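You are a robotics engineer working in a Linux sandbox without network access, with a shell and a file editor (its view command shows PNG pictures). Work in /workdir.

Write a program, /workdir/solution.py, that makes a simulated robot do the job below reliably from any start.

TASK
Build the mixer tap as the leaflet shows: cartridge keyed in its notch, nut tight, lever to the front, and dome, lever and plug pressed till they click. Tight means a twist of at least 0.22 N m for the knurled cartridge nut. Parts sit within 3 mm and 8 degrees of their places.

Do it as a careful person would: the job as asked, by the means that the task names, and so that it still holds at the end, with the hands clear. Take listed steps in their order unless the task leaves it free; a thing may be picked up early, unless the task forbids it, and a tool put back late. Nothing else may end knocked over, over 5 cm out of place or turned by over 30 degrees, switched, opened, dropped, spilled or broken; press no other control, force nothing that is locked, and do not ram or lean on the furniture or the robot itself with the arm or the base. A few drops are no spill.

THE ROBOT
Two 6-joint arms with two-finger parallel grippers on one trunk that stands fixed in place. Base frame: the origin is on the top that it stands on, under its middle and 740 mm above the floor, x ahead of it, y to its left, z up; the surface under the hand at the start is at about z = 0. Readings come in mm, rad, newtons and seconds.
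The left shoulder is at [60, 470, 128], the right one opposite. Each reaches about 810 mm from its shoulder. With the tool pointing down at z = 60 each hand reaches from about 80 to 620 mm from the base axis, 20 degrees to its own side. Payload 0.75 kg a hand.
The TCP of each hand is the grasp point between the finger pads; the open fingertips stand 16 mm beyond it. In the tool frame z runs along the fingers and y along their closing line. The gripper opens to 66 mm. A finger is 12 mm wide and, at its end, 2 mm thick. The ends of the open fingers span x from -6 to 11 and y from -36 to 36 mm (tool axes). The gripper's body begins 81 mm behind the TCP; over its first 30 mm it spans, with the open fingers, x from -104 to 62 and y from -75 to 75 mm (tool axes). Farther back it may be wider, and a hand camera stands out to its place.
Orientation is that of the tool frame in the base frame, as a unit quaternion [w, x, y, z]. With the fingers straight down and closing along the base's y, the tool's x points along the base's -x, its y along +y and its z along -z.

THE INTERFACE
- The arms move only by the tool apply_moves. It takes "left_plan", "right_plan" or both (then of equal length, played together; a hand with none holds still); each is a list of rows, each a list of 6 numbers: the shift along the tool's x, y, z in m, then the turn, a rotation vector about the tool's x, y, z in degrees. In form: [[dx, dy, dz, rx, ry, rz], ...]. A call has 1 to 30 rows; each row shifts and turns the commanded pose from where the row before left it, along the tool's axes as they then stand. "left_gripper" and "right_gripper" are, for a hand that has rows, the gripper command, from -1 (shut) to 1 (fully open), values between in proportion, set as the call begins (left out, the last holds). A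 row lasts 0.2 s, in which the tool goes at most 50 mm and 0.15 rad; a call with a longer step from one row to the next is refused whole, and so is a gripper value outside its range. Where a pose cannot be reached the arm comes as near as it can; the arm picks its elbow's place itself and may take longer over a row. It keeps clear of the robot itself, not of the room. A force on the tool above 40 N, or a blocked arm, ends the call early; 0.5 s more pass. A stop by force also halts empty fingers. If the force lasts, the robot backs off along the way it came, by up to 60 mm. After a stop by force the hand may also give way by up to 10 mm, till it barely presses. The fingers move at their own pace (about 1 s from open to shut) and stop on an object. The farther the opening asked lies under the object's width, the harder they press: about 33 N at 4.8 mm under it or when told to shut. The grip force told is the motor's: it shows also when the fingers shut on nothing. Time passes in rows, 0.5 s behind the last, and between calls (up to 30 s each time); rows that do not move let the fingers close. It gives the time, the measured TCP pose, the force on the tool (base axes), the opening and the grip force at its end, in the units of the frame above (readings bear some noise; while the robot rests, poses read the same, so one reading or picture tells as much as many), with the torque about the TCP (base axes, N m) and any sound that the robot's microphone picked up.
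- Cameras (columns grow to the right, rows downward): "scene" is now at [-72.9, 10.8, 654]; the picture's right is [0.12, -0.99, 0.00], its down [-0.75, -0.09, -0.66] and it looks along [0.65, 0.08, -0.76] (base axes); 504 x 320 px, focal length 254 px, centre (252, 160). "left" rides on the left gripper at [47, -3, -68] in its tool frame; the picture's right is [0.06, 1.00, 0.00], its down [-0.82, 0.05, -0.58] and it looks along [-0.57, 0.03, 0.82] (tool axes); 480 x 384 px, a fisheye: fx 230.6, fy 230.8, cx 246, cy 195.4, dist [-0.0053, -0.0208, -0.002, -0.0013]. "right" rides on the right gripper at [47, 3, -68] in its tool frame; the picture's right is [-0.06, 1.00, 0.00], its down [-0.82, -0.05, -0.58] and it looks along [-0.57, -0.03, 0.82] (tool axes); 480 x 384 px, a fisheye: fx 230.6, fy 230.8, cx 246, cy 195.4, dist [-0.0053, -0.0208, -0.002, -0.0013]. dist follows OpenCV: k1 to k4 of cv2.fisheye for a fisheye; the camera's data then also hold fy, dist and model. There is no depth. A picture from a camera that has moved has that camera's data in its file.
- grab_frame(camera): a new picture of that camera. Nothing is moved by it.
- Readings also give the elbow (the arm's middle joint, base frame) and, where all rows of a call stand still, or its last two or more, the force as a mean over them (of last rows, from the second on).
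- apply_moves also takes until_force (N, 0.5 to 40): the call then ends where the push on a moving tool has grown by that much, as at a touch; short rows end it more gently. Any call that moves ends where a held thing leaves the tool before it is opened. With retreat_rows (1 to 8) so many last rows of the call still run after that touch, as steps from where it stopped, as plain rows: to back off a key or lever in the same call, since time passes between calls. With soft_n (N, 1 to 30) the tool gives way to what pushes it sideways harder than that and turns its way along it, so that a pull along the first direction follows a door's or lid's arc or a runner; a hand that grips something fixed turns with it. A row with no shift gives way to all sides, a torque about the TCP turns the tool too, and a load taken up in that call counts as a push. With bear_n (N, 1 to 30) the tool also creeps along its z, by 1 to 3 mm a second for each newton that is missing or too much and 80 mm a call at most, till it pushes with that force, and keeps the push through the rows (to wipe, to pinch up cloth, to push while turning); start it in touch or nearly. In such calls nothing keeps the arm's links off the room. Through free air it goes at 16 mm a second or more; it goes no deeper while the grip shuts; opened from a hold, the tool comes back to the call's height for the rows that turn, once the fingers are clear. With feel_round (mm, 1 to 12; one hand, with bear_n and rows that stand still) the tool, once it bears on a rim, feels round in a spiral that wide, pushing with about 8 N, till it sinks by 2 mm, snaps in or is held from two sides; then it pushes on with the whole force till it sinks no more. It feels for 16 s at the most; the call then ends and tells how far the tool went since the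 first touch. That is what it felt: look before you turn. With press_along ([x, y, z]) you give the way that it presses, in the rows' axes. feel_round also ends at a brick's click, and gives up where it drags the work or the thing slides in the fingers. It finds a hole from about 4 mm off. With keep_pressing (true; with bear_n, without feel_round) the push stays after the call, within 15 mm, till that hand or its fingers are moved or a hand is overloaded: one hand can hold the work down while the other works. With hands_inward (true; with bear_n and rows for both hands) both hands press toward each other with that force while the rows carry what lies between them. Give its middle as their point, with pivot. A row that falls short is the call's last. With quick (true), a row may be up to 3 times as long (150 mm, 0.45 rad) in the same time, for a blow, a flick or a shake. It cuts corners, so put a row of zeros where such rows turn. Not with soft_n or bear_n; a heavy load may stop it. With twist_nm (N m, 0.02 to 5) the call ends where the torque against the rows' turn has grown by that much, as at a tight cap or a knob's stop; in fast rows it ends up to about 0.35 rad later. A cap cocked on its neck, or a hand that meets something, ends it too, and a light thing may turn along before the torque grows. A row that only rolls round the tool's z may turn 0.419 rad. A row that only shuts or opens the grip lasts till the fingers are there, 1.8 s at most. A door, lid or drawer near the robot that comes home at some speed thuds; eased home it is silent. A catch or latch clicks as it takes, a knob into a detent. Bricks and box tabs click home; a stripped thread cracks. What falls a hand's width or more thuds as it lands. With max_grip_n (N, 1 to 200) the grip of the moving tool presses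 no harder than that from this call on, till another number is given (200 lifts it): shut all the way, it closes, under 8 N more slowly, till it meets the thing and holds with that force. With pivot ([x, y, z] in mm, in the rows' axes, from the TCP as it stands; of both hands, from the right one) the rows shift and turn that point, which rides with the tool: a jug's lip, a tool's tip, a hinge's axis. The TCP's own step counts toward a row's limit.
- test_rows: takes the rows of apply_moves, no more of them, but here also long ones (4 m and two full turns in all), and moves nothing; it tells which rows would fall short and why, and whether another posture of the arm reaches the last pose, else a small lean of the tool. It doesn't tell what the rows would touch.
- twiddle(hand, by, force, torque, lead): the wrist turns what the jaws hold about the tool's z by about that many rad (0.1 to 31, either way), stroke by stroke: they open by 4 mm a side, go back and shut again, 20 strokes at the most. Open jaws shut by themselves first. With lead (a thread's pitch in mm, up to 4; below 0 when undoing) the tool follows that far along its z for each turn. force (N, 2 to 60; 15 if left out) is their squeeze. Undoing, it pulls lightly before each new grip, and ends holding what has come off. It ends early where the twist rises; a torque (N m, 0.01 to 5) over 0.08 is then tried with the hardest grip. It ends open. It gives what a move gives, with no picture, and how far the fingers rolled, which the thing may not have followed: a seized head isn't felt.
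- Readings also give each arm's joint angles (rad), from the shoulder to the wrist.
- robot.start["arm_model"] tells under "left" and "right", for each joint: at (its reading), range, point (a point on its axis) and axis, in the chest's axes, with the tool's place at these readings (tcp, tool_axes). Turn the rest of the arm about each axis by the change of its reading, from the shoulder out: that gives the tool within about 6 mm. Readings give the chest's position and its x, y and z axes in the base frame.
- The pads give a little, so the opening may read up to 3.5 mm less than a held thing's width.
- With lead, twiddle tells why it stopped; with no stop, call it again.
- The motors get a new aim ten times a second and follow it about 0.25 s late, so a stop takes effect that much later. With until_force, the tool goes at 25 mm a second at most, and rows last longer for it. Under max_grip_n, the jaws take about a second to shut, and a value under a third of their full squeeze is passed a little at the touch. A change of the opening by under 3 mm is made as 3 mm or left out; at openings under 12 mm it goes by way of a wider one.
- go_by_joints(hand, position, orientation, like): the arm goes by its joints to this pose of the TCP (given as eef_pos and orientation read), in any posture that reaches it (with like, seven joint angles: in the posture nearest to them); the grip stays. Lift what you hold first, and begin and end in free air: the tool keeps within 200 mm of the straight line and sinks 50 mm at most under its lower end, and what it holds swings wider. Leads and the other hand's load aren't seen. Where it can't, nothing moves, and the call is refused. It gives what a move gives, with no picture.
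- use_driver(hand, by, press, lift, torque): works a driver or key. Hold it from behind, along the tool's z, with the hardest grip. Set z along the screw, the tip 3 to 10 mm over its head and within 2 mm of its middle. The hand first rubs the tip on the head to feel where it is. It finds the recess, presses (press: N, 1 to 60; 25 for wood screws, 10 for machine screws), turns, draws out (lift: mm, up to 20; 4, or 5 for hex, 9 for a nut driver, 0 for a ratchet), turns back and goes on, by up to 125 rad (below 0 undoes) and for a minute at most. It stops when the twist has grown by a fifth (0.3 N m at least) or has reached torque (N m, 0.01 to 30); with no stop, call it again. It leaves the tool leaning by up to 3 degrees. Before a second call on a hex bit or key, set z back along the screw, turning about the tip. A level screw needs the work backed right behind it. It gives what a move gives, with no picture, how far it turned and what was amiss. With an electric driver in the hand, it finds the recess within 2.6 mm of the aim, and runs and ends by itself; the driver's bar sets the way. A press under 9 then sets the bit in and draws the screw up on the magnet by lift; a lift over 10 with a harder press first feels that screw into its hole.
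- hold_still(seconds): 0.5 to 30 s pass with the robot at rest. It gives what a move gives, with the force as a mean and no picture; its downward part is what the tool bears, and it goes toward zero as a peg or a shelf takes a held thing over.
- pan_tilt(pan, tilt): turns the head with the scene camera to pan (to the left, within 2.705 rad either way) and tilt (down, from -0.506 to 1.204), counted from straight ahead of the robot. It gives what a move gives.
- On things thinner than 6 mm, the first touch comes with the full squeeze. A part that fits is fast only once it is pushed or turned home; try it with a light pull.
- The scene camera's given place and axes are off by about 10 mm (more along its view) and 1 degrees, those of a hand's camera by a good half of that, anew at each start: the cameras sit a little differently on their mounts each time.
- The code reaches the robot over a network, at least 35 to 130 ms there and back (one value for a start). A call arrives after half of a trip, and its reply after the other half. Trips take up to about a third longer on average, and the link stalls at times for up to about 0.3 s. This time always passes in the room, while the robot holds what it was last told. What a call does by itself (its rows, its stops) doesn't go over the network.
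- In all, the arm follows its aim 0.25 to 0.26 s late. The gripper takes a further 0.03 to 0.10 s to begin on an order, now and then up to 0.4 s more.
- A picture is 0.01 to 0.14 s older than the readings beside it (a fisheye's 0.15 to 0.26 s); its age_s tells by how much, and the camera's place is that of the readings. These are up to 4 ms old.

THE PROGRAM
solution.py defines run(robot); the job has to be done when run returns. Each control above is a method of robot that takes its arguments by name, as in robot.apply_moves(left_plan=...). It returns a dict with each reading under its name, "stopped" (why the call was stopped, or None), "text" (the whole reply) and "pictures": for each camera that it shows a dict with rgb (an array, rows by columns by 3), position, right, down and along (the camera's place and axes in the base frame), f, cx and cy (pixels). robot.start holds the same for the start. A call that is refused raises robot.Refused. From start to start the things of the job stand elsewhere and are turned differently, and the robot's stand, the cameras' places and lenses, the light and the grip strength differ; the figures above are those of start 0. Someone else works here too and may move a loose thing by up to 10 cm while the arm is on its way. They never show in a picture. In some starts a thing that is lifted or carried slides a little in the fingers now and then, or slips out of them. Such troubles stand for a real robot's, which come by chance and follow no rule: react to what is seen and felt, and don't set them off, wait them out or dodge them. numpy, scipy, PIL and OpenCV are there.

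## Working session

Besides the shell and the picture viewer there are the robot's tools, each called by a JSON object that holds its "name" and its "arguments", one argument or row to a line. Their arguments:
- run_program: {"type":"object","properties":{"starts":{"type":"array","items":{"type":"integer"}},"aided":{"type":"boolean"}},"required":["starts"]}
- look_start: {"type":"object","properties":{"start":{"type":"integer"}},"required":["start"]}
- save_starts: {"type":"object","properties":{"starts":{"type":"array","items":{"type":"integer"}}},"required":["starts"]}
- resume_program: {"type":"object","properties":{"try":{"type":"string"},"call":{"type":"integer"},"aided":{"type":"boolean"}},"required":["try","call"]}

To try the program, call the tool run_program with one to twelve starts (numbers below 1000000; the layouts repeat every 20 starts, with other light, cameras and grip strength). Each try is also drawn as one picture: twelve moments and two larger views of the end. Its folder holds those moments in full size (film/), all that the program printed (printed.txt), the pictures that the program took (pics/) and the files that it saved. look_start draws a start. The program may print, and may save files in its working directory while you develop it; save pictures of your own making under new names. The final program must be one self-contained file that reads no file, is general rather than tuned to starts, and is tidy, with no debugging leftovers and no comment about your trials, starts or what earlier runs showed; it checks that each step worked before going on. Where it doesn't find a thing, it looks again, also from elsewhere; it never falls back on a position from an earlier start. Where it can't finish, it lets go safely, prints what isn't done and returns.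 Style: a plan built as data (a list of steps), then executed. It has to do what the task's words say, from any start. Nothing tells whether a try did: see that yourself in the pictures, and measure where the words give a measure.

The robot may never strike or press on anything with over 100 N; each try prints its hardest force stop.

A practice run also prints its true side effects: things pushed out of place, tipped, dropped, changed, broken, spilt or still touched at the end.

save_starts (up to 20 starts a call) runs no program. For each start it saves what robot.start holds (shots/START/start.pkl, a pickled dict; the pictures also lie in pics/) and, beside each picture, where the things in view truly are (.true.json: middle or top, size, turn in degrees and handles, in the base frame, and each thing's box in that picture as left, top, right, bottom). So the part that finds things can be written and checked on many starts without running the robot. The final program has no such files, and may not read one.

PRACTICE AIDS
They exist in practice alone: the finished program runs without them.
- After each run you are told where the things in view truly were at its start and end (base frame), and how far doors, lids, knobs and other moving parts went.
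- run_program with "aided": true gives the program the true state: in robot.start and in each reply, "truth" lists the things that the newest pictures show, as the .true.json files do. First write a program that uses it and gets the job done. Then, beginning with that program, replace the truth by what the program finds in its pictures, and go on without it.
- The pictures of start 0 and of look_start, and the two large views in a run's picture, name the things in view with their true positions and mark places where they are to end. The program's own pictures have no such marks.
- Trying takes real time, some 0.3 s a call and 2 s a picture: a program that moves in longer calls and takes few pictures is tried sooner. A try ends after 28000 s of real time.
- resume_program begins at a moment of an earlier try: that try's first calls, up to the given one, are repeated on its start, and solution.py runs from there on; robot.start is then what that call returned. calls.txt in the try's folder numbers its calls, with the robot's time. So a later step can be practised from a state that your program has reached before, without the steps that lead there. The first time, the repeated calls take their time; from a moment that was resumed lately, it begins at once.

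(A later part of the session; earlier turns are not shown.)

```bash
cd /workdir; grep -v "survey\|route\|found\| look " runs/031_start11/log.txt | cut -c1-220 | sed -n '/CHECKPOINT step4/,$p' | head -90
```

```text
[179 209s] CHECKPOINT step4 call 179
[179 209s] plan cartridge right cost 8 room 10 end 180 hand yaw 65 lean 15
[185 222s]    spot [ -29.67 -124.56   12.52] [ 0.16  0.03 -0.74  0.07  0.02  0.17] 93 0.63 0.62 | ERR [0.6 0.3 0. ] tilt 0 dyaw 0
[187 223s]    spot [ -29.49 -124.32   11.86] [ 0.18  0.24 -0.66  0.02  0.03  0.31] 88 0.6 0.58 | ERR [ 0.8  0.5 -0.6] tilt 0 dyaw 1
[190 226s]    spot [ -29.7  -124.46   12.95] [-0.21 -0.14  1.09  0.31 -0.04 -0.  ] 79 0.54 0.53 | ERR [0.5 0.2 0.4] tilt 0 dyaw 1
[190 226s]    at [-0.22 -0.27  1.31  0.18  0.11  0.1 ]
[191 228s]    shut 33.0 26.8 [ 0.02 -0.19  3.    0.33 -0.07 -0.07]
[192 228s]    hold 33.0 [-0.27  0.16 -0.31 -0.24 -0.24 -0.4 ] 68 0.56 0.55 tilt 0.6 | ERR [0.6 0.3 0.8] tilt 0 dyaw 1
[194 229s]    hold 33.0 [ 0.01  0.06  0.28 -0.11  0.24  0.04] 68 0.55 0.54 tilt 0.6 | ERR [0.  0.5 0.8] tilt 1 dyaw 1
[196 231s]    hold 33.0 [-0.17 -0.03  0.23  0.02 -0.06  0.06] 69 0.56 0.55 tilt 0.5 | ERR [0.6 0.2 1.1] tilt 1 dyaw 1
[198 234s]    hold 33.0 [ 0.48  0.08 -0.23 -0.04  0.92  0.33] 71 0.57 0.56 tilt 1.4 | ERR [0.1 0.7 0.9] tilt 1 dyaw 1
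[198 234s]    axis body [-1.8  -0.68 23.12] 32 0.49
[201 237s]    hold 33.0 [-0.04 -0.04  0.    0.15 -0.19  0.  ] 75 0.6 0.58 tilt 0.3 | ERR [-0.2  0.9  0.7] tilt 1 dyaw -0
[201 237s]    axis body [-1.78 -0.65 22.97] 28 0.47
[202 238s]     over [ -0.01   0.43 126.04] tilt 0.2 yaw -179.7 F [3.78 8.55 1.9 ] w 33.0
[203 239s]     down 119 [  1.25   0.29 122.17] tilt 0.5 yaw 179.7 F [3.3  7.25 1.5 ] w 33.0
[204 240s]     again 119 [  1.07   0.6  117.84] tilt 0.6 yaw 179.9 F [4.07 9.16 1.1 ] w 33.0
[205 241s]     down 112 [  1.2    0.35 112.92] tilt 0.1 yaw 179.8 F [0.87 2.41 2.4 ] w 33.0
[206 241s]    hold 33.0 [ 2.11 -0.03 -0.12  0.1   2.57  0.24] 59 0.53 0.52 tilt 2.4 | ERR [-0.2  0.5 -0. ] tilt 0 dyaw -0
[207 243s]     down 104 [ -0.13   0.66 104.37] tilt 0.4 yaw 180.0 F [3.57 9.55 2.1 ] w 33.0
[210 246s]    inspect cartridge [ -2.01  -0.53 103.68] tilt 1.4 yaw 179.7 71 0.55 [0.38 0.53 0.36 0.17] | ERR [-0.3  1.   0.2] tilt 3 dyaw -0
[213 251s]    axis body [-1.59 -1.08 22.68] 26 0.49
[217 256s]    press 0 [  0.12  -0.47 105.12] [-1.11 -2.71  1.22] 13.9
[218 257s]    press 0 [  0.59   0.02 104.87] [-0.04 -0.7   5.21] 13.9
[219 258s]    press 4 [  1.18   0.31 104.57] [ 0.86  0.7  10.22] 13.9
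[220 260s]    press 8 [ 0.99 -0.63 99.51] [ 0.75 -0.43 11.79] 13.9
[221 261s]    press 12 [ 1.16 -0.34 99.31] [ 4.13  6.18 13.24] 13.9
[222 263s]    press 15 [ 1.3  -0.07 98.26] [ 1.56  1.08 18.25] 13.9
[223 264s]    press 18 [ 1.47  1.07 92.9 ] [ 2.07  3.51 24.58] 13.9
[224 266s]    press 21 [ 1.43  1.02 92.89] [ 5.07  9.81 20.48] 13.9
[228 270s]    inspect cartridge [-1.14 -1.25 93.51] tilt 1.2 yaw 179.5 78 0.65 [0.62 0.63 0.22 0.17] | ERR [ 0.2 -0.6  1. ] tilt 0 dyaw -1
[228 270s] CHECKPOINT step5 call 228
[228 270s] plan nut right cost 3 room 26 end 8 hand yaw 60 lean 10
[232 277s]    spot [ -29.77 -219.93   12.6 ] [-0.04 -0.31 -0.41  0.1  -0.05  0.03] 53 0.59 0.57 | ERR [0.2 0.  0.1] tilt 0
[234 278s]    spot [ -29.76 -219.88   12.07] [ 0.01  0.05 -0.53  0.23 -0.12  0.04] 66 0.7 0.68 | ERR [ 0.2  0.1 -0.4] tilt 0
[237 281s]    spot [ -29.8  -220.11   12.33] [-0.04 -0.23  0.26 -0.01  0.32 -0.07] 66 0.66 0.64 | ERR [ 0.2 -0.2 -0.2] tilt 0
[237 281s]    at [-0.11 -0.22  0.5  -0.25  0.5  -0.15]
[238 283s]    shut 47.5 26.6 [ 0.05 -0.05  1.07 -0.16  0.43 -0.1 ]
[239 283s]    hold 47.5 [-0.37  0.21 -0.2   0.04 -0.18 -0.02] 57 0.66 0.64 tilt 0.6 | ERR [0.1 0.2 0.1] tilt 0
[241 284s]    hold 47.5 [-0.39 -0.09  0.35 -0.   -0.52 -0.01] 53 0.62 0.6 tilt 0.1 | ERR [0.8 0.1 0.1] tilt 1
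[243 286s]    hold 47.5 [-0.16  0.02  0.22  0.3  -0.22 -0.1 ] 50 0.59 0.57 tilt 0.2 | ERR [1.2 0.5 0.4] tilt 1
[246 292s]    hold 47.5 [ 0.11 -0.17 -0.05  0.04  0.13 -0.02] 51 0.6 0.58 tilt 0.2 | ERR [0.6 0.3 0.9] tilt 2
[246 292s]    axis cartridge [-0.6  -0.58 92.42] 24 0.53
[249 294s]    hold 47.5 [-0.09 -0.04 -0.01 -0.01 -0.03 -0.01] 50 0.58 0.56 tilt 0.2 | ERR [ 0.4 -0.   1. ] tilt 1
[249 294s]    axis cartridge [-0.7  -0.66 92.45] 22 0.52
[250 295s]     over [  0.12   0.37 148.41] tilt 0.2 yaw 7.8 F [4.4  7.36 0.8 ] w 47.5
[251 296s]     down 134 [  0.32   0.06 137.21] tilt 0.3 yaw 7.4 F [1.83 5.13 2.  ] w 47.5
[252 298s]     again 134 [  0.03  -0.06 131.89] tilt 0.2 yaw 7.8 F [3.3  7.05 1.1 ] w 47.5
[253 298s]     down 126 [ -0.07   0.56 127.58] tilt 0.4 yaw 7.5 F [-0.32  1.4  -0.5 ] w 47.5
[254 298s]    hold 47.5 [ 0.62  0.13 -0.53 -0.4   1.01  0.12] 44 0.73 0.7 tilt 0.7 | ERR [0.1 0.4 1.4] tilt 1
[255 300s]     down 120 [  0.61   0.18 121.23] tilt 0.1 yaw 7.7 F [4.77 8.97 2.7 ] w 47.5
[258 303s]    inspect nut [ -0.32  -0.75 121.93] tilt 0.5 yaw 7.7 45 0.71 [0.66 0.68 0.21 0.14] | ERR [-0.3 -0.7  1.4] tilt 0
[264 315s]    axis cartridge [-1.65 -0.65 92.34] 48 0.67
[272 338s]    stroke 0 True 2.6969999049786506 48.8 [ 2.8  -5.53  0.42] [0.06, 0.0, -0.02] [ -1.66   0.11 141.72] | ERR [ 0.7 -0.7 -0.6] tilt 1
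[281 367s]    stroke 1 True 2.6930000383595245 49.5 [-1.21  3.13  1.34] [-0.1, -0.15, -0.02] [ -0.9   -0.45 140.06] | ERR [0.7 0.3 1.4] tilt 1
[291 398s]    stroke 2 True 2.6930000308966395 47.9 [ 0.25  0.19 -0.5 ] [-0.08, 0.01, -0.01] [ -0.84   0.15 141.1 ] | ERR [ 0.7 -0.7 -0.6] tilt 1
[300 426s]    stroke 3 True 2.690999965948772 49.2 [-0.04  0.68  0.11] [-0.21, -0.05, 0.0] [ -1.52  -0.38 138.24] | ERR [ 0.7 -0.7  0.4] tilt 0
[310 457s]    stroke 4 True 2.684000015045807 47.9 [0.35 0.39 4.88] [-0.16, -0.19, -0.05] [ -1.36  -0.76 137.56] | ERR [0.7 0.3 1.4] tilt 0
[319 485s]    stroke 5 True 2.684000006609659 49.2 [ 0.95 -1.48  0.04] [0.04, 0.02, 0.0] [ -1.53  -0.72 135.02] | ERR [ 0.7 -0.7  0.4] tilt 1
[328 514s]    stroke 6 True 2.680999975184159 47.9 [ 2.15 -4.71 -0.06] [0.05, 0.04, -0.03] [ -1.81  -0.31 139.02] | ERR [ 1.7 -0.7 -1.6] tilt 1
[341 548s]    stroke 7 True 2.673999984438344 49.5 [ 1.87 -3.26  2.03] [0.07, -0.04, 0.0] [ -1.59  -0.14 131.89] | ERR [ 0.7 -0.7  1.4] tilt 0
[350 578s]    stroke 8 True 2.6759999454252914 47.9 [-0.21  0.12  0.87] [0.08, 0.14, -0.03] [ -1.13  -0.7  135.92] | ERR [ 0.7 -0.7  1.4] tilt 0
[354 582s]    inspect nut [ -1.32  -0.09 121.19] tilt 2.3 yaw 7.6 39 0.7 [0.66 0.64 0.33 0.21] | ERR [-0.5  0.3  0.7] tilt 0
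[354 582s] TROUBLE nut the nut does not come tight
[389 628s]    inspect nut [ -0.22  -0.34 121.12] tilt 1.4 yaw 0.2 191 0.62 [0.61 0.61 0.28 0.14] | ERR [ 0.6 -0.2  0.6] tilt 0
[395 643s]    axis cartridge [-1.45 -0.93 92.4 ] 47 0.66
[403 666s]    stroke 0 True 2.6950000342057416 49.2 [ 3.32 -5.88  0.87] [0.08, -0.02, -0.02] [ -1.93  -0.41 141.78] | ERR [ 0.6  0.8 -0.4] tilt 1
[414 698s]    stroke 1 True 2.6860000253098493 47.9 [-0.07 -0.98  0.34] [-0.24, -0.08, -0.03] [ -1.52  -0.52 138.9 ] | ERR [ 0.6 -0.2  0.6] tilt 0
[423 726s]    stroke 2 True 2.6830000669700973 49.2 [ 0.72 -3.09  5.64] [0.04, -0.01, -0.02] [ -1.27  -1.48 136.04] | ERR [0.6 0.8 0.6] tilt 0
[434 759s]    stroke 3 True 2.6840000179427057 47.9 [ 0.71 -0.61  3.41] [0.06, 0.05, -0.03] [ -1.49  -1.65 136.78] | ERR [0.6 0.8 0.6] tilt 0
[443 788s]    stroke 4 True 2.675999904022822 49.2 [ 0.64 -2.26  6.19] [0.05, -0.09, 0.01] [ -1.23  -1.1  134.07] | ERR [0.6 0.8 0.6] tilt 1
[453 820s]    stroke 5 True 2.677000008425052 47.9 [-1.37  3.93 -0.24] [-0.13, -0.08, -0.02] [ -1.81  -0.05 134.64] | ERR [ 0.6  0.8 -0.4] tilt 0
[462 848s]    stroke 6 True 2.6740000176954624 49.2 [ 1.   -1.42  2.56] [0.11, -0.08, 0.01] [ -1.46  -0.64 133.23] | ERR [0.6 0.8 0.6] tilt 1
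[474 881s]    stroke 7 True 2.671999986058392 47.9 [ 1.02 -2.11  0.78] [0.22, 0.03, -0.02] [ -1.16  -2.17 138.42] | ERR [-0.4  1.8 -0.4] tilt 1
[484 911s]    stroke 8 True 2.671999941476587 49.2 [ 3.49 -6.31  7.29] [0.08, -0.02, 0.01] [ -1.4    0.16 134.71] | ERR [0.6 0.8 0.6] tilt 0
[488 916s]    inspect nut [ -1.53  -0.26 120.59] tilt 2.3 yaw 0.7 37 0.71 [0.67 0.65 0.3  0.14] | ERR [-0.8  1.   0.1] tilt 0
[488 916s] TROUBLE nut the nut does not come tight
[524 962s]    inspect nut [ -0.6   -0.45 121.01] tilt 0.4 yaw 0.1 207 0.65 [0.64 0.64 0.3  0.13] | ERR [0.4 0.6 0.5] tilt 0
[530 978s]    axis cartridge [-1.55 -0.95 92.21] 47 0.66
[539 1003s]    stroke 0 True 2.693000004129579 48.2 [-1.11  3.32 -0.28] [-0.16, -0.09, 0.03] [ -2.09  -0.07 140.12] | ERR [ 0.4  0.6 -0.5] tilt 0
[550 1035s]    stroke 1 True 2.689999968126082 48.8 [ 3.5  -5.71 -0.47] [0.06, -0.02, -0.06] [ -2.23  -0.44 142.32] | ERR [ 1.4 -0.4 -2.5] tilt 1
[560 1065s]    stroke 2 True 2.690000032081541 48.5 [ 0.69 -1.11  0.43] [0.04, 0.07, -0.01] [ -1.95  -0.36 136.95] | ERR [ 0.4  0.6 -0.5] tilt 0
[569 1094s]    stroke 3 True 2.681000015016996 48.8 [-2.6   5.19  0.15] [-0.11, -0.11, -0.02] [ -1.51  -0.72 134.7 ] | ERR [0.4 0.6 0.5] tilt 1
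[578 1124s]    stroke 4 True 2.6839999979472307 48.5 [ 1.03 -1.92  3.44] [0.09, 0.01, 0.0] [ -1.54  -1.7  135.73] | ERR [0.4 0.6 0.5] tilt 1
[587 1155s]    stroke 5 True 2.6789999789061376 48.2 [ 1.9  -3.9   7.68] [0.07, -0.05, -0.01] [ -1.2   -1.8  133.96] | ERR [0.4 1.6 0.5] tilt 0
[596 1185s]    stroke 6 True 2.677000035294154 48.8 [ 2.13 -2.97 -0.2 ] [0.09, 0.1, -0.06] [ -1.69  -0.64 136.24] | ERR [ 0.4  0.6 -0.5] tilt 1
[605 1214s]    stroke 7 True 2.671999974453376 48.2 [-0.43  0.75 -2.74] [-0.12, -0.05, 0.05] [ -1.88  -0.26 138.41] | ERR [ 0.4 -0.4 -2.5] tilt 1
[614 1243s]    stroke 8 True 2.668999977458033 49.5 [ 2.12 -4.53  7.17] [0.2, -0.11, -0.04] [ -1.37  -1.78 136.1 ] | ERR [0.4 1.6 0.5] tilt 0
[618 1248s]    inspect nut [ -1.22  -0.84 120.67] tilt 2.8 yaw 0.6 39 0.65 [0.62 0.61 0.34 0.18] | ERR [-0.5  1.5  0.2] tilt 0
[618 1248s] TROUBLE nut the nut does not come tight
```

```bash
cd /workdir; grep -l twiddle runs/*/calls.txt runs/*/replies.txt 2>/dev/null; grep -rn "twiddle" old dev --include=*.py | cut -c1-200 | head; grep -v "survey\|route\|found\| look " runs/031_start4/log.txt | cut -c1-220 | sed -n '/CHECKPOINT step7/,$p' | sed -n '14,110p'
```

```text
runs/021_start0/calls.txt
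runs/021_start0/replies.txt
[541 682s]    axis cartridge [-0.11  1.11 91.8 ] 8 0.65
[543 684s]     over [  0.    -0.7  164.41] tilt 0.1 yaw -179.9 F [2.81 5.8  1.5 ] w 41.3
[544 685s]     down 159 [  0.23   0.47 158.46] tilt 0.4 yaw -179.8 F [3.41 4.8  1.7 ] w 41.3
[545 686s]     down 155 [  0.28   0.54 158.16] tilt 0.7 yaw -179.8 F [2.21 4.9  7.5 ] w 41.3
[546 687s]     again 155 [  0.01  -0.45 150.92] tilt 0.4 yaw 179.8 F [-1.61 -5.1  -2.5 ] w 41.3
[547 687s]    hold 41.3 [-0.28 -0.01  0.46  0.31  0.14 -0.16] 45 0.53 0.51 tilt 0.7 | ERR [-0.5  0.4 -1.3] tilt 2 dyaw 1
[548 688s]     down 151 [ -0.09   0.52 148.8 ] tilt 0.4 yaw 179.9 F [3.01 8.8  0.5 ] w 41.3
[549 690s]     push 0 [  0.22   0.36 148.87] tilt 0.4 yaw -180.0 F [2.77 7.25 3.43] w 41.3
[550 691s]     push 4 [  0.18   0.1  148.42] tilt 0.3 yaw -180.0 F [-0.5  -1.17  7.34] w 41.3
[551 692s]    >> apply_moves {} None | heard: snap
[551 692s]     push 8 [  0.05   0.14 146.3 ] tilt 0.1 yaw -179.6 F [-0.63  0.76 17.89] w 41.6
[555 696s]    inspect lever [ -0.26   1.36 147.58] tilt 1.3 yaw 179.5 58 0.54 [0.53 0.27 0.18] | ERR [-0.7 -0.4 -1.2] tilt 0 dyaw 0
[555 696s] CHECKPOINT step8 call 555
[555 696s] plan plug right cost 0 room 79 end 23 hand yaw 40 lean 10
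[559 703s]    spot [  60.01 -206.11   12.23] [-0.28  0.15  0.65  0.08  0.    0.12] 40 0.67 0.64 | ERR [-0.2 -0.1  0.2] tilt 0
[561 704s]    spot [  59.8  -206.33   12.33] [-0.21 -0.22  0.09 -0.24  0.23 -0.46] 47 0.69 0.66 | ERR [-0.3 -0.3  0.3] tilt 0
[564 707s]    spot [  59.74 -206.43   12.26] [-0.06 -0.1  -0.06 -0.05  0.2  -0.2 ] 42 0.65 0.62 | ERR [-0.4 -0.4  0.3] tilt 0
[564 707s]    at [ 0.64  0.23  0.05  0.08  0.21 -0.26]
[565 708s]    shut 16.2 33.7 [ 0.35  0.33  0.67 -0.16  0.03 -0.34]
[566 708s]    hold 16.2 [-0.04  0.25 -0.49 -0.41  0.6   0.13] 27 0.72 0.66 tilt 0.7 | ERR [-0.5 -0.2  0.7] tilt 0
[568 709s]    hold 16.2 [-0.34  0.    0.47 -0.34 -0.42  0.11] 29 0.76 0.67 tilt 0.3 | ERR [ 0.1 -0.4 -0.4] tilt 1
[570 711s]    hold 16.2 [-0.12  0.03  0.21 -0.09 -0.06  0.03] 30 0.79 0.7 tilt 0.0 | ERR [-0.7 -0.6 -0.5] tilt 0
[572 715s]    hold 16.2 [ 0.57 -0.   -1.21  0.06  0.19 -0.02] 28 0.75 0.69 tilt 0.2 | ERR [-1.2 -0.9  0.4] tilt 0
[572 715s]    axis lever [ -0.21   1.09 147.43] 61 0.58
[575 718s]    hold 16.2 [ 0.08 -0.07  0.03  0.22  0.28 -0.07] 28 0.74 0.69 tilt 0.3 | ERR [-1.6 -1.   1.2] tilt 0
[575 718s]    axis lever [ -0.12   0.88 146.58] 49 0.54
[577 720s]     over [ -0.57   0.3  176.43] tilt 0.5 yaw 23.2 F [2.61 4.4  2.4 ] w 16.2
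[578 721s]     down 172 [  0.29  -0.26 171.3 ] tilt 0.4 yaw 23.3 F [3.01 4.6  2.8 ] w 16.2
[579 722s]     down 170 [  0.28  -0.27 171.12] tilt 0.4 yaw 23.3 F [1.8 2.4 1.5] w 16.2
[580 722s]    hold 16.2 [-0.23  0.12  0.57 -0.32 -0.06  0.11] 29 0.75 0.7 tilt 0.3 | ERR [-0.8 -1.   0.6] tilt 0
[581 723s]     push 0 [  0.04  -0.15 170.15] tilt 0.1 yaw 23.4 F [4.22 8.31 2.35] w 16.2
[582 724s]     push 4 [ -0.02  -0.23 167.49] tilt 0.1 yaw 23.3 F [1.15 2.76 6.38] w 16.2
[583 726s]    >> apply_moves {} None | heard: snap
[583 726s]     push 8 [ -0.28  -0.12 166.69] tilt 0.1 yaw 23.3 F [-0.11 -0.2  18.79] w 16.2
[587 729s]    inspect plug [ -0.71   0.07 168.27] tilt 0.6 yaw 23.3 48 0.79 [0.76 0.76] | ERR [-1.8 -1.   2.3] tilt 0
[587 729s] TROUBLE plug the plug does not sit in its place
[623 773s]    inspect plug [ -0.1    0.69 165.56] tilt 0.9 yaw -0.0 84 0.71 [0.69 0.21] | ERR [-1.2 -0.2 -0.4] tilt 0
[625 776s]    axis lever [ -0.35   1.37 147.08] 54 0.65
[629 781s]    press 0 [ -1.14   0.31 167.38] [0.45 1.42 1.89] 0.0
[630 783s]    press 0 [  0.65  -0.86 165.97] [2.9  4.97 2.21] 0.0
[631 784s]    press 4 [ -0.09  -0.67 164.55] [2.56 4.52 2.48] 0.0
[632 786s]    press 8 [ -0.11  -0.74 164.66] [ 0.4  -0.63 16.22] 0.0
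[633 787s]    press 12 [ -0.02  -0.74 164.59] [-1.97 -4.02 19.3 ] 0.0
[634 788s]    press 16 [ -0.02  -0.74 164.59] [-1.97 -4.4  24.09] 0.0
[635 790s]    press 20 [  0.01  -0.67 164.53] [ 0.07 -1.42 33.89] 0.0
[636 791s]    press 24 [  0.13  -0.53 164.68] [-3.44 -7.91 29.91] 0.0
[637 792s]    >> apply_moves {} stopped in row 4 (right hand): the force on the tool passed its limit at 41 N (the readings are from after the stop); the commanded pose is now the measured one | stopped in row 4 (right h
[637 792s]    press 28 [  0.3   -0.55 164.69] [-1.99 -4.1  37.4 ] 0.0
[641 796s]    inspect plug [ -0.12   0.91 167.26] tilt 0.9 yaw -0.0 43 0.71 [0.67 0.67] | ERR [-1.2 -1.2  1.3] tilt 0
[641 796s] TROUBLE plug the plug has not clicked
[677 840s]    inspect plug [ -0.35   1.03 165.49] tilt 0.7 yaw -0.0 76 0.64 [0.62 0.22] | ERR [-1.4 -0.9 -0.5] tilt 0
[679 844s]    axis lever [ -0.12   1.18 147.37] 54 0.65
[683 849s]    press 0 [ -0.08   0.65 169.06] [0.17 1.49 2.81] 0.0
[684 850s]    press 0 [  1.37  -0.35 164.47] [-0.16 -0.73  1.73] 0.0
[685 852s]    press 4 [  1.33  -0.43 164.39] [4.7  6.57 7.8 ] 0.0
[686 853s]    press 8 [  1.41  -0.35 164.37] [-2.23 -7.13 10.35] 0.0
[687 854s]    press 12 [  1.43  -0.41 164.47] [-0.89 -6.43 15.64] 0.0
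[688 856s]    press 16 [  1.53  -0.45 164.41] [ 1.69 -0.49 28.62] 0.0
[689 857s]    press 20 [  1.55  -0.49 164.56] [-1.51 -6.31 23.38] 0.0
[690 858s]    press 24 [  1.56  -0.42 164.45] [-1.33 -5.22 30.33] 0.0
[691 860s]    >> apply_moves {} stopped in row 4 (right hand): the force on the tool passed its limit at 40 N (the readings are from after the stop); the commanded pose is now the measured one | stopped in row 4 (right h
[691 860s]    press 28 [  2.04  -0.95 164.64] [ 0.56 -2.7  38.09] 0.0
[695 864s]    inspect plug [ -0.4    1.02 167.27] tilt 1.1 yaw -0.0 45 0.75 [0.71 0.69] | ERR [-1.5 -1.1  1.3] tilt 0
[695 864s] TROUBLE plug the plug has not clicked
```

```bash
cd /workdir; sed -n '/^#264 /,/^#275 /p' runs/031_start11/replies.txt | cut -c1-330 | grep -v "^right\|^chest\|^head\|elbow\|orientation" | head -120
```

```text
(no output)
```

```bash
cd /workdir; grep -n "twiddle" -A3 runs/021_start0/replies.txt | cut -c1-700 | head -40; cat runs/021_start0/log.txt | cut -c1-260 | head -60; grep -n "^#26[4-9]\|^#27[0-3]" runs/031_start11/replies.txt | cut -c1-200
```

```text
537:#252 twiddle {'hand': 'right', 'by': 6.28, 'force': 15, 'torque': 0.3, 'lead': 1.5} 
538- time_s: 339.3
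539-left_eef_pos: [229.0, 342.9, 265.2]
540-left_orientation: [0.014, 0.008, 1.0, -0.015]
--
563:#254 twiddle {'hand': 'right', 'by': 6.28, 'force': 15, 'torque': 0.3, 'lead': 1.5} 
564- time_s: 340.8
565-left_eef_pos: [229.0, 342.9, 265.2]
566-left_orientation: [0.014, 0.008, 1.0, -0.015]
--
587:#256 twiddle {'hand': 'right', 'by': 6.28, 'force': 15, 'torque': 0.3, 'lead': 1.5} 
588- time_s: 342.2
589-left_eef_pos: [229.0, 342.9, 265.2]
590-left_orientation: [0.014, 0.008, 1.0, -0.015]
--
611:#258 twiddle {'hand': 'right', 'by': 6.28, 'force': 15, 'torque': 0.3, 'lead': 1.5} 
612- time_s: 343.8
613-left_eef_pos: [229.0, 342.9, 265.2]
614-left_orientation: [0.014, 0.008, 1.0, -0.015]
--
635:#260 twiddle {'hand': 'right', 'by': 6.28, 'force': 15, 'torque': 0.3, 'lead': 1.5} 
636- time_s: 345.2
637-left_eef_pos: [229.0, 342.9, 265.2]
638-left_orientation: [0.014, 0.008, 1.0, -0.015]
--
659:#262 twiddle {'hand': 'right', 'by': 6.28, 'force': 15, 'torque': 0.3, 'lead': 1.5} 
660- time_s: 346.7
661-left_eef_pos: [229.0, 342.9, 265.3]
662-left_orientation: [0.014, 0.008, 1.0, -0.015]
[215 244s] plan nut right cost 6 room 36 end -84 hand yaw 60 lean 20
[216 246s] route right [ -29.99 -219.99   90.09] room 22 top 196
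[219 252s] look 1 spot nut (83, 0.72) [ 0.51 -0.   -0.35 -0.05  0.08  0.02]
[219 252s]    spot [ -30.35 -220.83   13.42] [-0.35 -0.83  0.92  0.17 -0.05 -0.02] 72 0.77
[221 253s] look 2 spot nut (75, 0.73) [ 0.02 -0.03 -0.    0.01 -0.01 -0.01]
[221 253s]    spot [ -30.54 -221.08   13.57] [-0.19 -0.25  0.15  0.26 -0.06  0.02] 70 0.74
[224 256s] look 3 spot nut (57, 0.66) [ 0.14  0.12 -0.04 -0.01  0.02 -0.  ]
[224 256s]    spot [ -30.44 -221.12   13.12] [ 0.1  -0.04 -0.45 -0.35  0.11  0.01] 70 0.74
[224 256s]    at [ 0.56  0.34 -0.44 -0.42 -0.21 -0.07]
[225 258s]    shut 47.9 33.1 [ 0.55 -0.47  0.06 -0.49  0.04 -0.32]
[226 258s] look 4 hold nut (52, 0.65) [-0.01 -0.06  0.02 -0.02 -0.   -0.  ]
[226 258s]    hold 47.9 [-0.5   1.16  0.13  0.11 -0.57 -0.11] 54 0.7 in hand [ 7.51  0.37 21.19] tilt 0.6
[228 259s] look 5 hold nut (67, 0.66) [-0.01  0.14 -0.07 -0.01  0.01  0.05]
[228 259s]    hold 47.9 [-0.26 -0.1   0.36  0.2  -1.   -0.14] 46 0.58 in hand [ 7.25  0.28 21.55] tilt 1.3
[228 259s]       TRUE knurled cartridge nut [245.0, -209.0, 52.0] -90.0 0 [43.0, 62.0] {}
[228 259s] CHECKPOINT took5 call 228
[228 259s] route right [  0.42  -0.31 188.74] room 24 top 208
[231 266s] look 6 hold nut (81, 0.92) [-0.17 -0.16  0.23  0.12 -0.    0.02]
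[231 266s]    hold 47.9 [ 0.39 -0.1   0.09  0.06  2.36 -0.09] 50 0.64 in hand [ 7.64  0.18 21.65] tilt 2.8
[234 268s] look 7 hold nut (75, 0.89) [ 0.07  0.   -0.08 -0.02  0.03 -0.01]
[234 268s]    hold 47.9 [ 0.31  0.1  -0.53 -0.01  1.55  0.01] 55 0.73 in hand [ 7.95  0.28 21.12] tilt 2.1
[234 268s]     over [  0.96  -0.62 146.23] tilt 2.1 yaw -84.2 F [4.73 8.03 0.7 ] w 47.9
[234 268s]       TRUE knurled cartridge nut [277.0, 11.0, 154.0] -84.0 2 [143.0, 165.0] {}
[234 268s]       TRUE tap body [275.0, 10.0, 68.0] -90.0 0 [12.0, 124.0] {}
[234 268s] CHECKPOINT over5 call 234
[235 270s]     down 134 [ -0.44  -0.13 132.9 ] tilt 0.4 yaw -84.4 F [ 4.62  7.43 -0.1 ] w 47.9
[236 271s]     down 126 [ -0.57  -0.33 123.17] tilt 0.4 yaw -84.2 F [0.51 0.59 1.5 ] w 47.9
[237 272s]     down 119 [ -0.75  -0.61 121.67] tilt 0.2 yaw -83.9 F [-1.04 -2.28 10.4 ] w 47.9
[238 272s] look 8 before release (72, 0.87) [-0.02 -0.06  0.04 -0.   -0.01 -0.  ]
[240 273s] look 9 released (72, 0.81) [ 0.06 -0.06  0.01  0.   -0.01  0.01]
[242 275s] look 10 after (83, 0.83) [ 0.01 -0.   -0.05  0.    0.02 -0.  ]
[242 275s]       TRUE knurled cartridge nut [275.0, 10.0, 130.0] -84.0 0 [120.0, 139.0] {}
[242 275s] CHECKPOINT done5 call 242
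[246 281s] look 11  (108, 0.86) [-0.31 -0.21 -0.19 -0.06 -0.02 -0.08]
[251 285s] look 12  (100, 0.85) [-0.24 -0.04 -0.16  0.02 -0.01 -0.03]
[251 285s] CHECKPOINT pre call 251
[252 339s]    >> twiddle {'hand': 'right', 'by': 6.28, 'force': 15, 'torque': 0.3, 'lead': 1.5} the grip shut on nothing | fingers rolled: 1.937 strokes: 3 stopped: the grip shut on nothing
[253 339s] look 13  (59, 0.89) [-0.04 -0.55 -0.    0.11 -0.    0.06]
[253 339s]       TRUE blue tap cartridge [274.0, 10.0, 127.0] -91.0 1 [92.0, 162.0] {}
[253 339s]       TRUE knurled cartridge nut [275.0, 10.0, 130.0] 165.0 0 [120.0, 139.0] {}
[253 339s] [   0.2     0.08  -26.76    0.66    0.63 -137.57] 49.0 [1.14 0.63 1.02 0.03 1.46 3.07]
[254 341s]    >> twiddle {'hand': 'right', 'by': 6.28, 'force': 15, 'torque': 0.3, 'lead': 1.5} the jaws are shut, and hold nothing | fingers rolled: 0.0 strokes: 0 stopped: the jaws are shut, and hold nothing
[255 341s] look 14  (59, 0.9) [ 0.08 -0.15 -0.01  0.02 -0.   -0.01]
[255 341s]       TRUE blue tap cartridge [274.0, 10.0, 127.0] -91.0 1 [92.0, 162.0] {}
[255 341s]       TRUE knurled cartridge nut [275.0, 10.0, 130.0] 164.0 0 [120.0, 139.0] {}
[255 341s] [   0.46    0.57  -26.68    0.88    0.86 -137.7 ] 48.6 [1.14 0.63 1.02 0.03 1.46 3.07]
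[256 342s]    >> twiddle {'hand': 'right', 'by': 6.28, 'force': 15, 'torque': 0.3, 'lead': 1.5} the jaws are shut, and hold nothing | fingers rolled: 0.0 strokes: 0 stopped: the jaws are shut, and hold nothing
[257 342s] look 15  (60, 0.91) [ 0.02 -0.07  0.    0.01  0.   -0.01]
[257 342s]       TRUE blue tap cartridge [274.0, 10.0, 127.0] -91.0 1 [92.0, 162.0] {}
[257 342s]       TRUE knurled cartridge nut [275.0, 10.0, 130.0] 164.0 0 [120.0, 139.0] {}
[257 342s] [   0.42    0.56  -26.66    1.05    0.7  -137.68] 48.6 [1.14 0.63 1.02 0.03 1.46 3.07]
[258 344s]    >> twiddle {'hand': 'right', 'by': 6.28, 'force': 15, 'torque': 0.3, 'lead': 1.5} the jaws are shut, and hold nothing | fingers rolled: 0.0 strokes: 0 stopped: the jaws are shut, and hold nothing
[259 344s] look 16  (60, 0.91) [-0.01 -0.04 -0.01  0.01  0.   -0.02]
[259 344s]       TRUE blue tap cartridge [274.0, 10.0, 127.0] -91.0 1 [92.0, 162.0] {}
[259 344s]       TRUE knurled cartridge nut [275.0, 10.0, 130.0] 164.0 0 [120.0, 139.0] {}
[259 344s] [   0.46    0.47  -26.57    1.14    0.61 -137.77] 48.6 [1.14 0.63 1.02 0.03 1.46 3.07]
[260 345s]    >> twiddle {'hand': 'right', 'by': 6.28, 'force': 15, 'torque': 0.3, 'lead': 1.5} the jaws are shut, and hold nothing | fingers rolled: 0.0 strokes: 0 stopped: the jaws are shut, and hold nothing
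[261 345s] look 17  (60, 0.91) [ 0.01 -0.04 -0.01  0.    0.01 -0.02]
[261 345s]       TRUE blue tap cartridge [274.0, 10.0, 127.0] -91.0 1 [92.0, 162.0] {}
[261 345s]       TRUE knurled cartridge nut [275.0, 10.0, 130.0] 164.0 0 [120.0, 139.0] {}
4139:#265 apply_moves {'left_plan': [[-0.0001, 0.0002, 0.0031, 0.1148, 0.0792, -0.093], [0.0007, 0.0001, 0.0106, 0.0774, -0.0467, -0.0604], [0.0008, 0.0002, 0.0133, 0.0935, -0.0579, -0.0494], [0.0, 0.
4161:#266 apply_moves {'left_plan': [[0.0, -0.0, -0.0, 0.0056, -0.0001, 6.9111], [0.0, -0.0, -0.0, 0.0056, -0.0001, 6.9111], [0.0, -0.0, -0.0, 0.0056, -0.0001, 6.9111], [0.0, -0.0, -0.0, 0.0056, -0.00
4185:#267 apply_moves {'left_plan': [[-0.0004, 0.0003, 0.0079, 0.2663, 0.3032, -0.1558], [0.0, 0.0, 0.0, 0.0, 0.0, 0.0]]} 
4207:#268 apply_moves {'left_plan': [[0.0, 0.0, 0.0, 0.0, 0.0, 0.0]], 'left_gripper': -1.0, 'max_grip_n': 20} 
4231:#269 apply_moves {'left_plan': [[-0.0, 0.0, 0.0, -0.0054, 0.0001, -6.6554], [-0.0, 0.0, 0.0, -0.0054, 0.0001, -6.6554], [-0.0, 0.0, 0.0, -0.0054, 0.0001, -6.6554], [-0.0, 0.0, 0.0, -0.0054, 0.000
4255:#270 apply_moves {'left_plan': [[-0.0, 0.0, 0.0, -0.0054, 0.0001, -6.6845], [-0.0, 0.0, 0.0, -0.0054, 0.0001, -6.6845], [-0.0, 0.0, 0.0, -0.0054, 0.0001, -6.6845], [-0.0, 0.0, 0.0, -0.0054, 0.000
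4279:#271 apply_moves {'left_plan': [[-0.0, 0.0, 0.0, -0.0054, 0.0001, -6.6845], [-0.0, 0.0, 0.0, -0.0054, 0.0001, -6.6845], [-0.0, 0.0, 0.0, -0.0054, 0.0001, -6.6845], [-0.0, 0.0, 0.0, -0.0054, 0.000
4303:#272 apply_moves {'left_plan': [[-0.0, 0.0, 0.0, -0.0055, 0.0001, -6.7713], [-0.0, 0.0, 0.0, -0.0055, 0.0001, -6.7713], [-0.0, 0.0, 0.0, -0.0055, 0.0001, -6.7713], [-0.0, 0.0, 0.0, -0.0055, 0.000
4327:#273 apply_moves {'left_plan': [[0.0, 0.0, 0.0, 0.0, 0.0, 0.0]], 'left_gripper': 0.8787878787878789, 'max_grip_n': 200} 
```

```bash
cd /workdir; grep -l "left the tool" runs/*/log.txt; for r in 030_start0 031_start1 031_start4 031_start11 031_start6 031_start17; do echo == $r; grep -v "survey\|route\|found\| look " runs/$r/log.txt | cut -c1-200 | sed -n '/CHECKPOINT step2/,/CHECKPOINT step3/p' | grep "plan\|shut\|hold\|>>\|TROUBLE" | head -11; done
```

```text
runs/010_start0/log.txt
runs/012_start0/log.txt
runs/030_start0/log.txt
== 030_start0
[150 208s] plan spout left cost 4 room 11 end 135 hand yaw -90 lean 15
[163 223s]    shut 55.4 32.7 [ 0.58 -0.21  0.29 -0.64 -0.03 -0.21]
[164 223s]    hold 55.4 [ 0.15 -0.38  0.09  0.05  0.08  0.27] 52 0.62 0.6 tilt 2.0 | ERR [0.2 0.8 1.4] tilt 2 dyaw -1
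[166 225s]    hold 55.4 [-0.01 -0.04  0.    0.04  0.02 -0.02] 50 0.6 0.58 tilt 0.2 | ERR [-0.   0.5  1.8] tilt 0 dyaw -1
[168 226s]    hold 55.4 [-0.92  0.79  1.06 -0.73 -0.26 -0.12] 38 0.46 0.44 tilt 0.4 | ERR [0.3 0.3 0.5] tilt 0 dyaw -1
[170 227s]    hold 55.4 [-0.54  0.27  0.44 -0.27 -0.22  0.01] 38 0.45 0.44 tilt 0.1 | ERR [ 0.1 -0.2 -0.9] tilt 1 dyaw -0
[172 229s]    hold 55.4 [ 1.21 -0.88  0.07  0.84  1.25  0.03] 44 0.53 0.51 tilt 2.1 | ERR [ 0.1 -0.3  1.2] tilt 1 dyaw -1
[173 232s]    >> apply_moves {} stopped in row 12 (left hand): the held thing left the tool; the commanded pose is now the measured one | stopped in row 12 (left hand): the held thing left the tool; t
[173 232s] TROUBLE spout the left arm was stopped on its way
[205 275s] TROUBLE spout the spout does not sit in its place
[261 399s] TROUBLE spout the spout is nowhere to be seen
== 031_start1
[121 150s] plan spout left cost 4 room 11 end 135 hand yaw -90 lean 15
[132 164s]    shut 55.6 32.8 [-0.54 -0.    0.61 -0.6  -0.04 -0.72]
[133 164s]    hold 55.6 [-0.1   0.51  0.03 -0.18 -0.03 -0.22] 49 0.61 0.58 tilt 2.3 | ERR [ 1.3  1.  -0.7] tilt 2 dyaw -0
[135 165s]    hold 55.6 [ 0.01 -0.07  0.16  0.05  0.16 -0.01] 51 0.63 0.61 tilt 0.3 | ERR [1.3 0.7 0.5] tilt 0 dyaw -0
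[137 167s]    hold 55.6 [-0.06  0.06 -0.01 -0.03 -0.08  0.03] 50 0.62 0.6 tilt 0.4 | ERR [ 1.1  1.3 -0.4] tilt 0 dyaw -0
[139 168s]    hold 55.6 [-0.3   0.08  0.21 -0.02 -0.07 -0.16] 46 0.57 0.55 tilt 0.3 | ERR [ 1.4  1.4 -0.3] tilt 0 dyaw -0
[141 169s]    hold 55.6 [ 0.58 -0.36 -0.36  0.03  0.21  0.35] 48 0.58 0.56 tilt 0.8 | ERR [ 1.4  1.4 -0.5] tilt 0 dyaw -1
[143 174s]    hold 55.6 [-3.15  0.12  0.84  0.55 -9.35 -0.63] 59 0.67 0.65 tilt 9.1 | ERR [1.1 1.8 2.1] tilt 9 dyaw -1
[146 177s]    hold 55.6 [-0.1   0.23 -0.17 -0.83 -0.31  0.39] 53 0.61 0.59 tilt 1.0 | ERR [0.6 1.6 1.7] tilt 1 dyaw -0
[151 181s]    hold 55.6 [ 0.24 -0.04 -0.05  0.14  0.23 -0.02] 52 0.68 0.65 tilt 0.3 | ERR [0.4 1.5 2. ] tilt 0 dyaw -1
== 031_start4
[118 151s] plan spout left cost 8 room 11 end 135 hand yaw -91 lean 15
[130 170s]    shut 55.6 32.9 [ 0.5  -1.43  1.92 -0.46 -0.22 -0.63]
[131 170s]    hold 55.6 [ 0.21 -0.28 -0.03  0.2   0.   -0.16] 56 0.63 0.61 tilt 2.0 | ERR [0.1 0.5 1.8] tilt 2 dyaw -0
[133 171s]    hold 55.6 [-0.11  0.02  1.44 -0.02  0.97 -0.09] 47 0.53 0.51 tilt 1.0 | ERR [-0.5 -0.9  2.2] tilt 1 dyaw -0
[135 172s]    hold 55.6 [-0.17  0.1   0.13 -0.1  -0.08  0.03] 48 0.54 0.52 tilt 0.5 | ERR [-0.5 -1.   1.9] tilt 1 dyaw -0
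[137 173s]    hold 55.6 [-0.13 -0.06  0.12 -0.01 -0.03  0.03] 49 0.55 0.53 tilt 0.6 | ERR [-0.5 -0.7  1.9] tilt 1 dyaw -0
[139 174s]    hold 55.6 [-0.02 -0.1  -0.02  0.03 -0.01 -0.03] 47 0.53 0.51 tilt 0.5 | ERR [-0.7 -0.6  1.8] tilt 1 dyaw -1
[141 179s]    hold 55.6 [-0.75 -0.23 -1.3   0.19 -5.33  0.12] 65 0.77 0.74 tilt 4.6 | ERR [-1.   0.1 -0.1] tilt 5 dyaw -0
[144 181s]    hold 55.6 [ 0.1  -0.04 -0.04  0.06  0.11 -0.04] 64 0.75 0.73 tilt 0.1 | ERR [-0.9  0.5  0. ] tilt 0 dyaw -1
[148 184s]    hold 55.6 [-0.08  0.    0.02  0.01 -0.02  0.02] 64 0.75 0.72 tilt 0.4 | ERR [-0.7  0.1  0.5] tilt 0 dyaw -1
== 031_start11
[115 144s] plan spout left cost 4 room 11 end 135 hand yaw -90 lean 15
[125 156s]    shut 55.4 27.4 [ 0.67 -0.14  0.39 -0.03 -0.27 -0.47]
[126 156s]    hold 55.4 [ 0.13 -0.41  1.35  0.04  0.99 -0.04] 42 0.53 0.51 tilt 1.0 | ERR [-0.5 -0.3  1.6] tilt 2 dyaw -0
[128 158s]    hold 55.4 [ 0.02 -0.    0.02  0.01  0.05  0.03] 42 0.54 0.52 tilt 0.3 | ERR [ 0.  -0.5  2.3] tilt 1 dyaw -0
[130 159s]    hold 55.4 [-0.04  0.12  0.07 -0.12 -0.   -0.01] 40 0.52 0.5 tilt 0.5 | ERR [ 0.2 -0.3  1.5] tilt 1 dyaw -0
[132 160s]    hold 55.4 [-0.05  0.11  0.08 -0.04 -0.04  0.07] 40 0.51 0.49 tilt 0.3 | ERR [0.3 0.1 1.7] tilt 1 dyaw -1
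[134 162s]    hold 55.4 [-0.17 -0.1   0.07  0.08 -0.14  0.14] 42 0.54 0.52 tilt 0.3 | ERR [-0.7 -1.2  1.9] tilt 1 dyaw -1
[136 167s]    hold 55.4 [ 0.05 -0.48 -1.59  0.29 -1.03  0.04] 50 0.67 0.64 tilt 0.8 | ERR [-1.   0.7  0.1] tilt 1 dyaw -0
[139 169s]    hold 55.4 [-0.07 -0.06  0.1   0.08  0.03  0.2 ] 53 0.7 0.68 tilt 0.2 | ERR [ 0.2  1.4 -0.2] tilt 0 dyaw -1
[143 172s]    hold 55.8 [ 1.12  0.05  0.25  0.    7.   -0.28] 43 0.52 0.5 tilt 7.0 | ERR [ 0.7  0.5 -0.1] tilt 6 dyaw -1
== 031_start6
[97 126s] plan spout left cost 11 room 9 end 135 hand yaw 57 lean 15
[106 139s] TROUBLE spout the spout is no longer where it was
[141 186s] plan spout left cost 10 room 9 end 135 hand yaw 57 lean 15
[153 210s]    shut 57.5 32.7 [-0.58 -0.19  2.62 -0.91  0.46 -0.04]
[154 210s]    hold 57.5 [-0.09 -0.1   0.79  0.17  0.66 -0.23] 51 0.58 0.48 tilt 2.3 | ERR [ 0.6 -0.7  0. ] tilt 2 dyaw 1
[156 212s]    hold 57.2 [-0.8   0.01  0.13 -0.37 -5.07 -0.48] 47 0.56 0.54 tilt 4.9 | ERR [ 0.4 -0.8  0.6] tilt 5 dyaw 0
[158 213s]    hold 57.2 [-2.48  0.59  0.8  -1.15 -8.88 -0.46] 57 0.62 0.58 tilt 9.2 | ERR [-0.5  1.3  0.3] tilt 9 dyaw -0
[160 215s]    hold 57.0 [ -2.09  -0.26  -0.69  -1.04 -13.07   1.87] 63 0.64 0.62 tilt 13.3 | ERR [-5.8  1.2 -0.3] tilt 13 dyaw -5
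[162 217s]    hold 55.9 [ -3.52  -0.18   0.53   1.2  -18.24  -0.96] 56 0.54 0.52 tilt 18.3 | ERR [-11.9   1.6  -1.3] tilt 18 dyaw -10
[162 217s] TROUBLE spout a pose is out of reach
[225 335s] TROUBLE spout the spout is nowhere to be seen
== 031_start17
```

```bash
cd /workdir; grep -v "survey\|route\|found\| look " runs/031_start1/log.txt | cut -c1-200 | sed -n '/CHECKPOINT step3/,/CHECKPOINT step4/p' | head -70
```

```text
[171 205s] CHECKPOINT step3 call 171
[171 205s] plan white ring left cost 0 room 57 end -15 hand yaw -51 lean 15
[175 212s]    spot [-29.68 230.    21.54] [0.22 0.26 0.4  0.06 0.2  0.27] 65 0.61 0.6 | ERR [ 0.4 -0.1  1.5] tilt 0
[177 214s]    spot [-29.69 229.9   21.62] [-0.01 -0.11  0.08 -0.19  0.28  0.54] 74 0.7 0.68 | ERR [ 0.4 -0.2  1.6] tilt 0
[180 216s]    spot [-29.36 229.87  21.03] [ 0.33 -0.03 -0.59 -0.59 -0.59 -0.01] 68 0.65 0.64 | ERR [ 0.7 -0.1  1. ] tilt 0
[180 216s]    at [ 1.07 -0.33 -1.09 -0.49 -0.54  0.25]
[181 218s]    shut 56.1 33.1 [ 0.99 -0.28 -0.59 -0.39 -0.58  0.41]
[182 218s]    hold 56.1 [-0.34 -0.73  0.03  0.31 -0.13 -0.14] 65 0.66 0.64 tilt 0.7 | ERR [0.4 0.2 1. ] tilt 0
[184 219s]    hold 56.1 [-0.06 -0.    0.04 -0.1  -0.21  0.05] 65 0.67 0.65 tilt 0.2 | ERR [1.1 0.3 0.8] tilt 1
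[186 221s]    hold 56.1 [-0.3  -0.03  0.47  0.05 -0.24 -0.03] 64 0.65 0.63 tilt 0.4 | ERR [ 1.1 -0.5  0.5] tilt 0
[188 225s]    hold 56.1 [ 0.12  0.1  -0.09  0.13  0.02 -0.06] 59 0.6 0.58 tilt 0.5 | ERR [0.4 0.3 1. ] tilt 0
[188 225s]    axis body [ 0.89 -0.48 24.64] 46 0.61
[191 227s]    hold 56.1 [ 0.14  0.12 -0.24  0.08  0.05 -0.04] 63 0.64 0.62 tilt 0.1 | ERR [0.4 0.8 1.3] tilt 1
[191 227s]    axis body [ 0.5  -0.4  23.99] 46 0.65
[192 228s]     over [ -0.12  -0.16 126.1 ] tilt 0.0 yaw -15.3 F [ 0.2 -0.1  1.6] w 56.1
[193 229s]     down 120 [  0.04   0.08 120.97] tilt 0.2 yaw -14.9 F [-0.18 -1.2   2.2 ] w 56.1
[194 230s]     down 114 [ -0.02   0.24 114.47] tilt 0.2 yaw -14.9 F [ 0.42 -1.19  3.3 ] w 56.1
[195 230s]    hold 56.1 [ 0.26  0.01  0.24  0.26 -0.38 -0.12] 35 0.54 0.29 tilt 0.2 | ERR [0.4 1.  1.1] tilt 1
[195 230s] TROUBLE white ring the white ring is not in the hand as it should be
[232 282s] plan white ring left cost 0 room 32 end -15 hand yaw -50 lean 15
[238 298s]    spot [ 29.92 141.33  12.  ] [ 0.28 -0.77 -1.02  0.13  0.12 -0.09] 62 0.59 0.57 | ERR [-0.1  0.3 -0. ] tilt 0
[240 299s]    spot [ 29.54 141.24  12.51] [-0.38 -0.09  0.51  0.06 -0.04 -0.02] 66 0.62 0.6 | ERR [-0.5  0.3  0.5] tilt 0
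[247 306s]    spot [ 29.57 141.09  12.71] [ 0.03 -0.15  0.21  0.04  0.14 -0.01] 72 0.68 0.66 | ERR [-0.4  0.1  0.7] tilt 0
[252 311s]    at [-1.76  1.76 -5.57  0.32  0.8  -0.27]
[253 313s]    shut 8.2 33.4 [-7.19 -7.56  2.13 -0.62  0.04 -1.47]
[254 313s]    hold 8.2 [  7.09  -0.86 -11.98   0.01  24.36  -0.01] 10 0.21 0.1 tilt 24.4 | ERR [ 1.2 16.  10.2] tilt 0
[254 313s] TROUBLE white ring the white ring is not in the hand as it should be
[292 362s] plan white ring left cost 0 room 22 end -15 hand yaw -50 lean 15
[298 379s]    spot [ 21.85 134.17  11.75] [ 0.02 -1.24 -1.67  0.26  0.2  -0.39] 59 0.56 0.54 | ERR [ 0.9 -0.8 -0.3] tilt 0
[300 381s]    spot [ 21.57 134.42  12.18] [-0.28  0.25  0.43 -0.02 -0.03  0.06] 65 0.61 0.6 | ERR [ 0.6 -0.5  0.2] tilt 0
[305 385s]    spot [ 21.73 134.09  12.35] [ 0.17 -0.34  0.17  0.02 -0.41  0.55] 68 0.64 0.62 | ERR [ 0.7 -0.9  0.4] tilt 0
[305 385s]    at [ 0.13 -1.22  0.81 -0.3  -0.78  0.44]
[306 387s]    shut 56.1 32.6 [ 0.07 -1.24  0.88 -0.3  -0.78  0.43]
[307 387s]    hold 56.1 [-0.02  0.55  0.15 -0.16 -0.14  0.06] 63 0.64 0.62 tilt 0.5 | ERR [ 1.3 -0.6  0.2] tilt 0
[309 388s]    hold 56.1 [ 0.33 -0.17 -0.81 -0.22  0.78  0.11] 67 0.68 0.66 tilt 0.7 | ERR [ 0.7 -0.   0.8] tilt 0
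[311 390s]    hold 56.1 [-0.31  0.04  0.55  0.07 -0.54 -0.04] 67 0.68 0.66 tilt 0.6 | ERR [ 1.5 -0.7  0.7] tilt 0
[313 393s]    hold 56.1 [ 0.29  0.19 -0.5   0.47  0.3  -0.22] 57 0.58 0.56 tilt 0.7 | ERR [1.5 1.  1.3] tilt 0
[313 393s]    axis body [ 0.6  -1.02 24.69] 40 0.56
[316 396s]    hold 56.1 [-0.26  0.06  0.63 -0.44 -0.34  0.21] 61 0.63 0.61 tilt 0.9 | ERR [1.9 0.5 0.6] tilt 1
[316 396s]    axis body [ 0.41 -0.85 24.16] 40 0.57
[317 397s]     over [  0.2    0.33 126.72] tilt 0.3 yaw -15.2 F [ 0.74 -2.29  2.1 ] w 56.1
[318 398s]     down 120 [  0.5    0.44 121.01] tilt 0.2 yaw -15.2 F [-0.28 -1.31  3.2 ] w 56.1
[319 399s]     down 114 [ -0.04   0.52 114.84] tilt 0.2 yaw -15.3 F [ 0.73 -1.79  2.4 ] w 56.1
[320 399s]    hold 56.1 [ 0.79 -0.25 -0.94  0.99  0.72 -0.44] 41 0.63 0.49 tilt 1.1 | ERR [0.8 1.4 1.5] tilt 0
[321 400s]     down 106 [ -0.75   0.41 106.09] tilt 0.2 yaw -15.1 F [0.59 0.71 2.5 ] w 56.1
[322 401s]     down 99 [-0.55  0.28 99.35] tilt 0.3 yaw -15.2 F [ 0.51 -0.79  2.5 ] w 56.1
[325 404s]    inspect white ring [-0.32  0.29 98.11] tilt 1.6 yaw -14.9 37 0.63 [0.36 0.4  0.17 0.14] | ERR [0.7 2.4 6.1] tilt 1
[327 406s]    axis body [ 0.44 -0.4  25.04] 62 0.55
[332 412s]    press 0 [  0.72   0.11 100.04] [ 4.09 -8.13  0.88] 48.1
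[333 413s]    press 2 [ 0.35  1.79 94.7 ] [-0.1  0.9  1.7] 48.1
[334 414s]    press 4 [ 0.27  1.63 91.22] [-0.44  3.87  7.9 ] 47.9
[335 416s]    press 4 [ 0.35  1.43 91.02] [-0.46  2.82 16.55] 47.9
[339 420s]    inspect white ring [ 0.28 -0.01 94.36] tilt 1.5 yaw -14.6 38 0.71 [0.61 0.57 0.2  0.16] | ERR [1.3 1.1 2.4] tilt 1
[339 420s] CHECKPOINT step4 call 339
```

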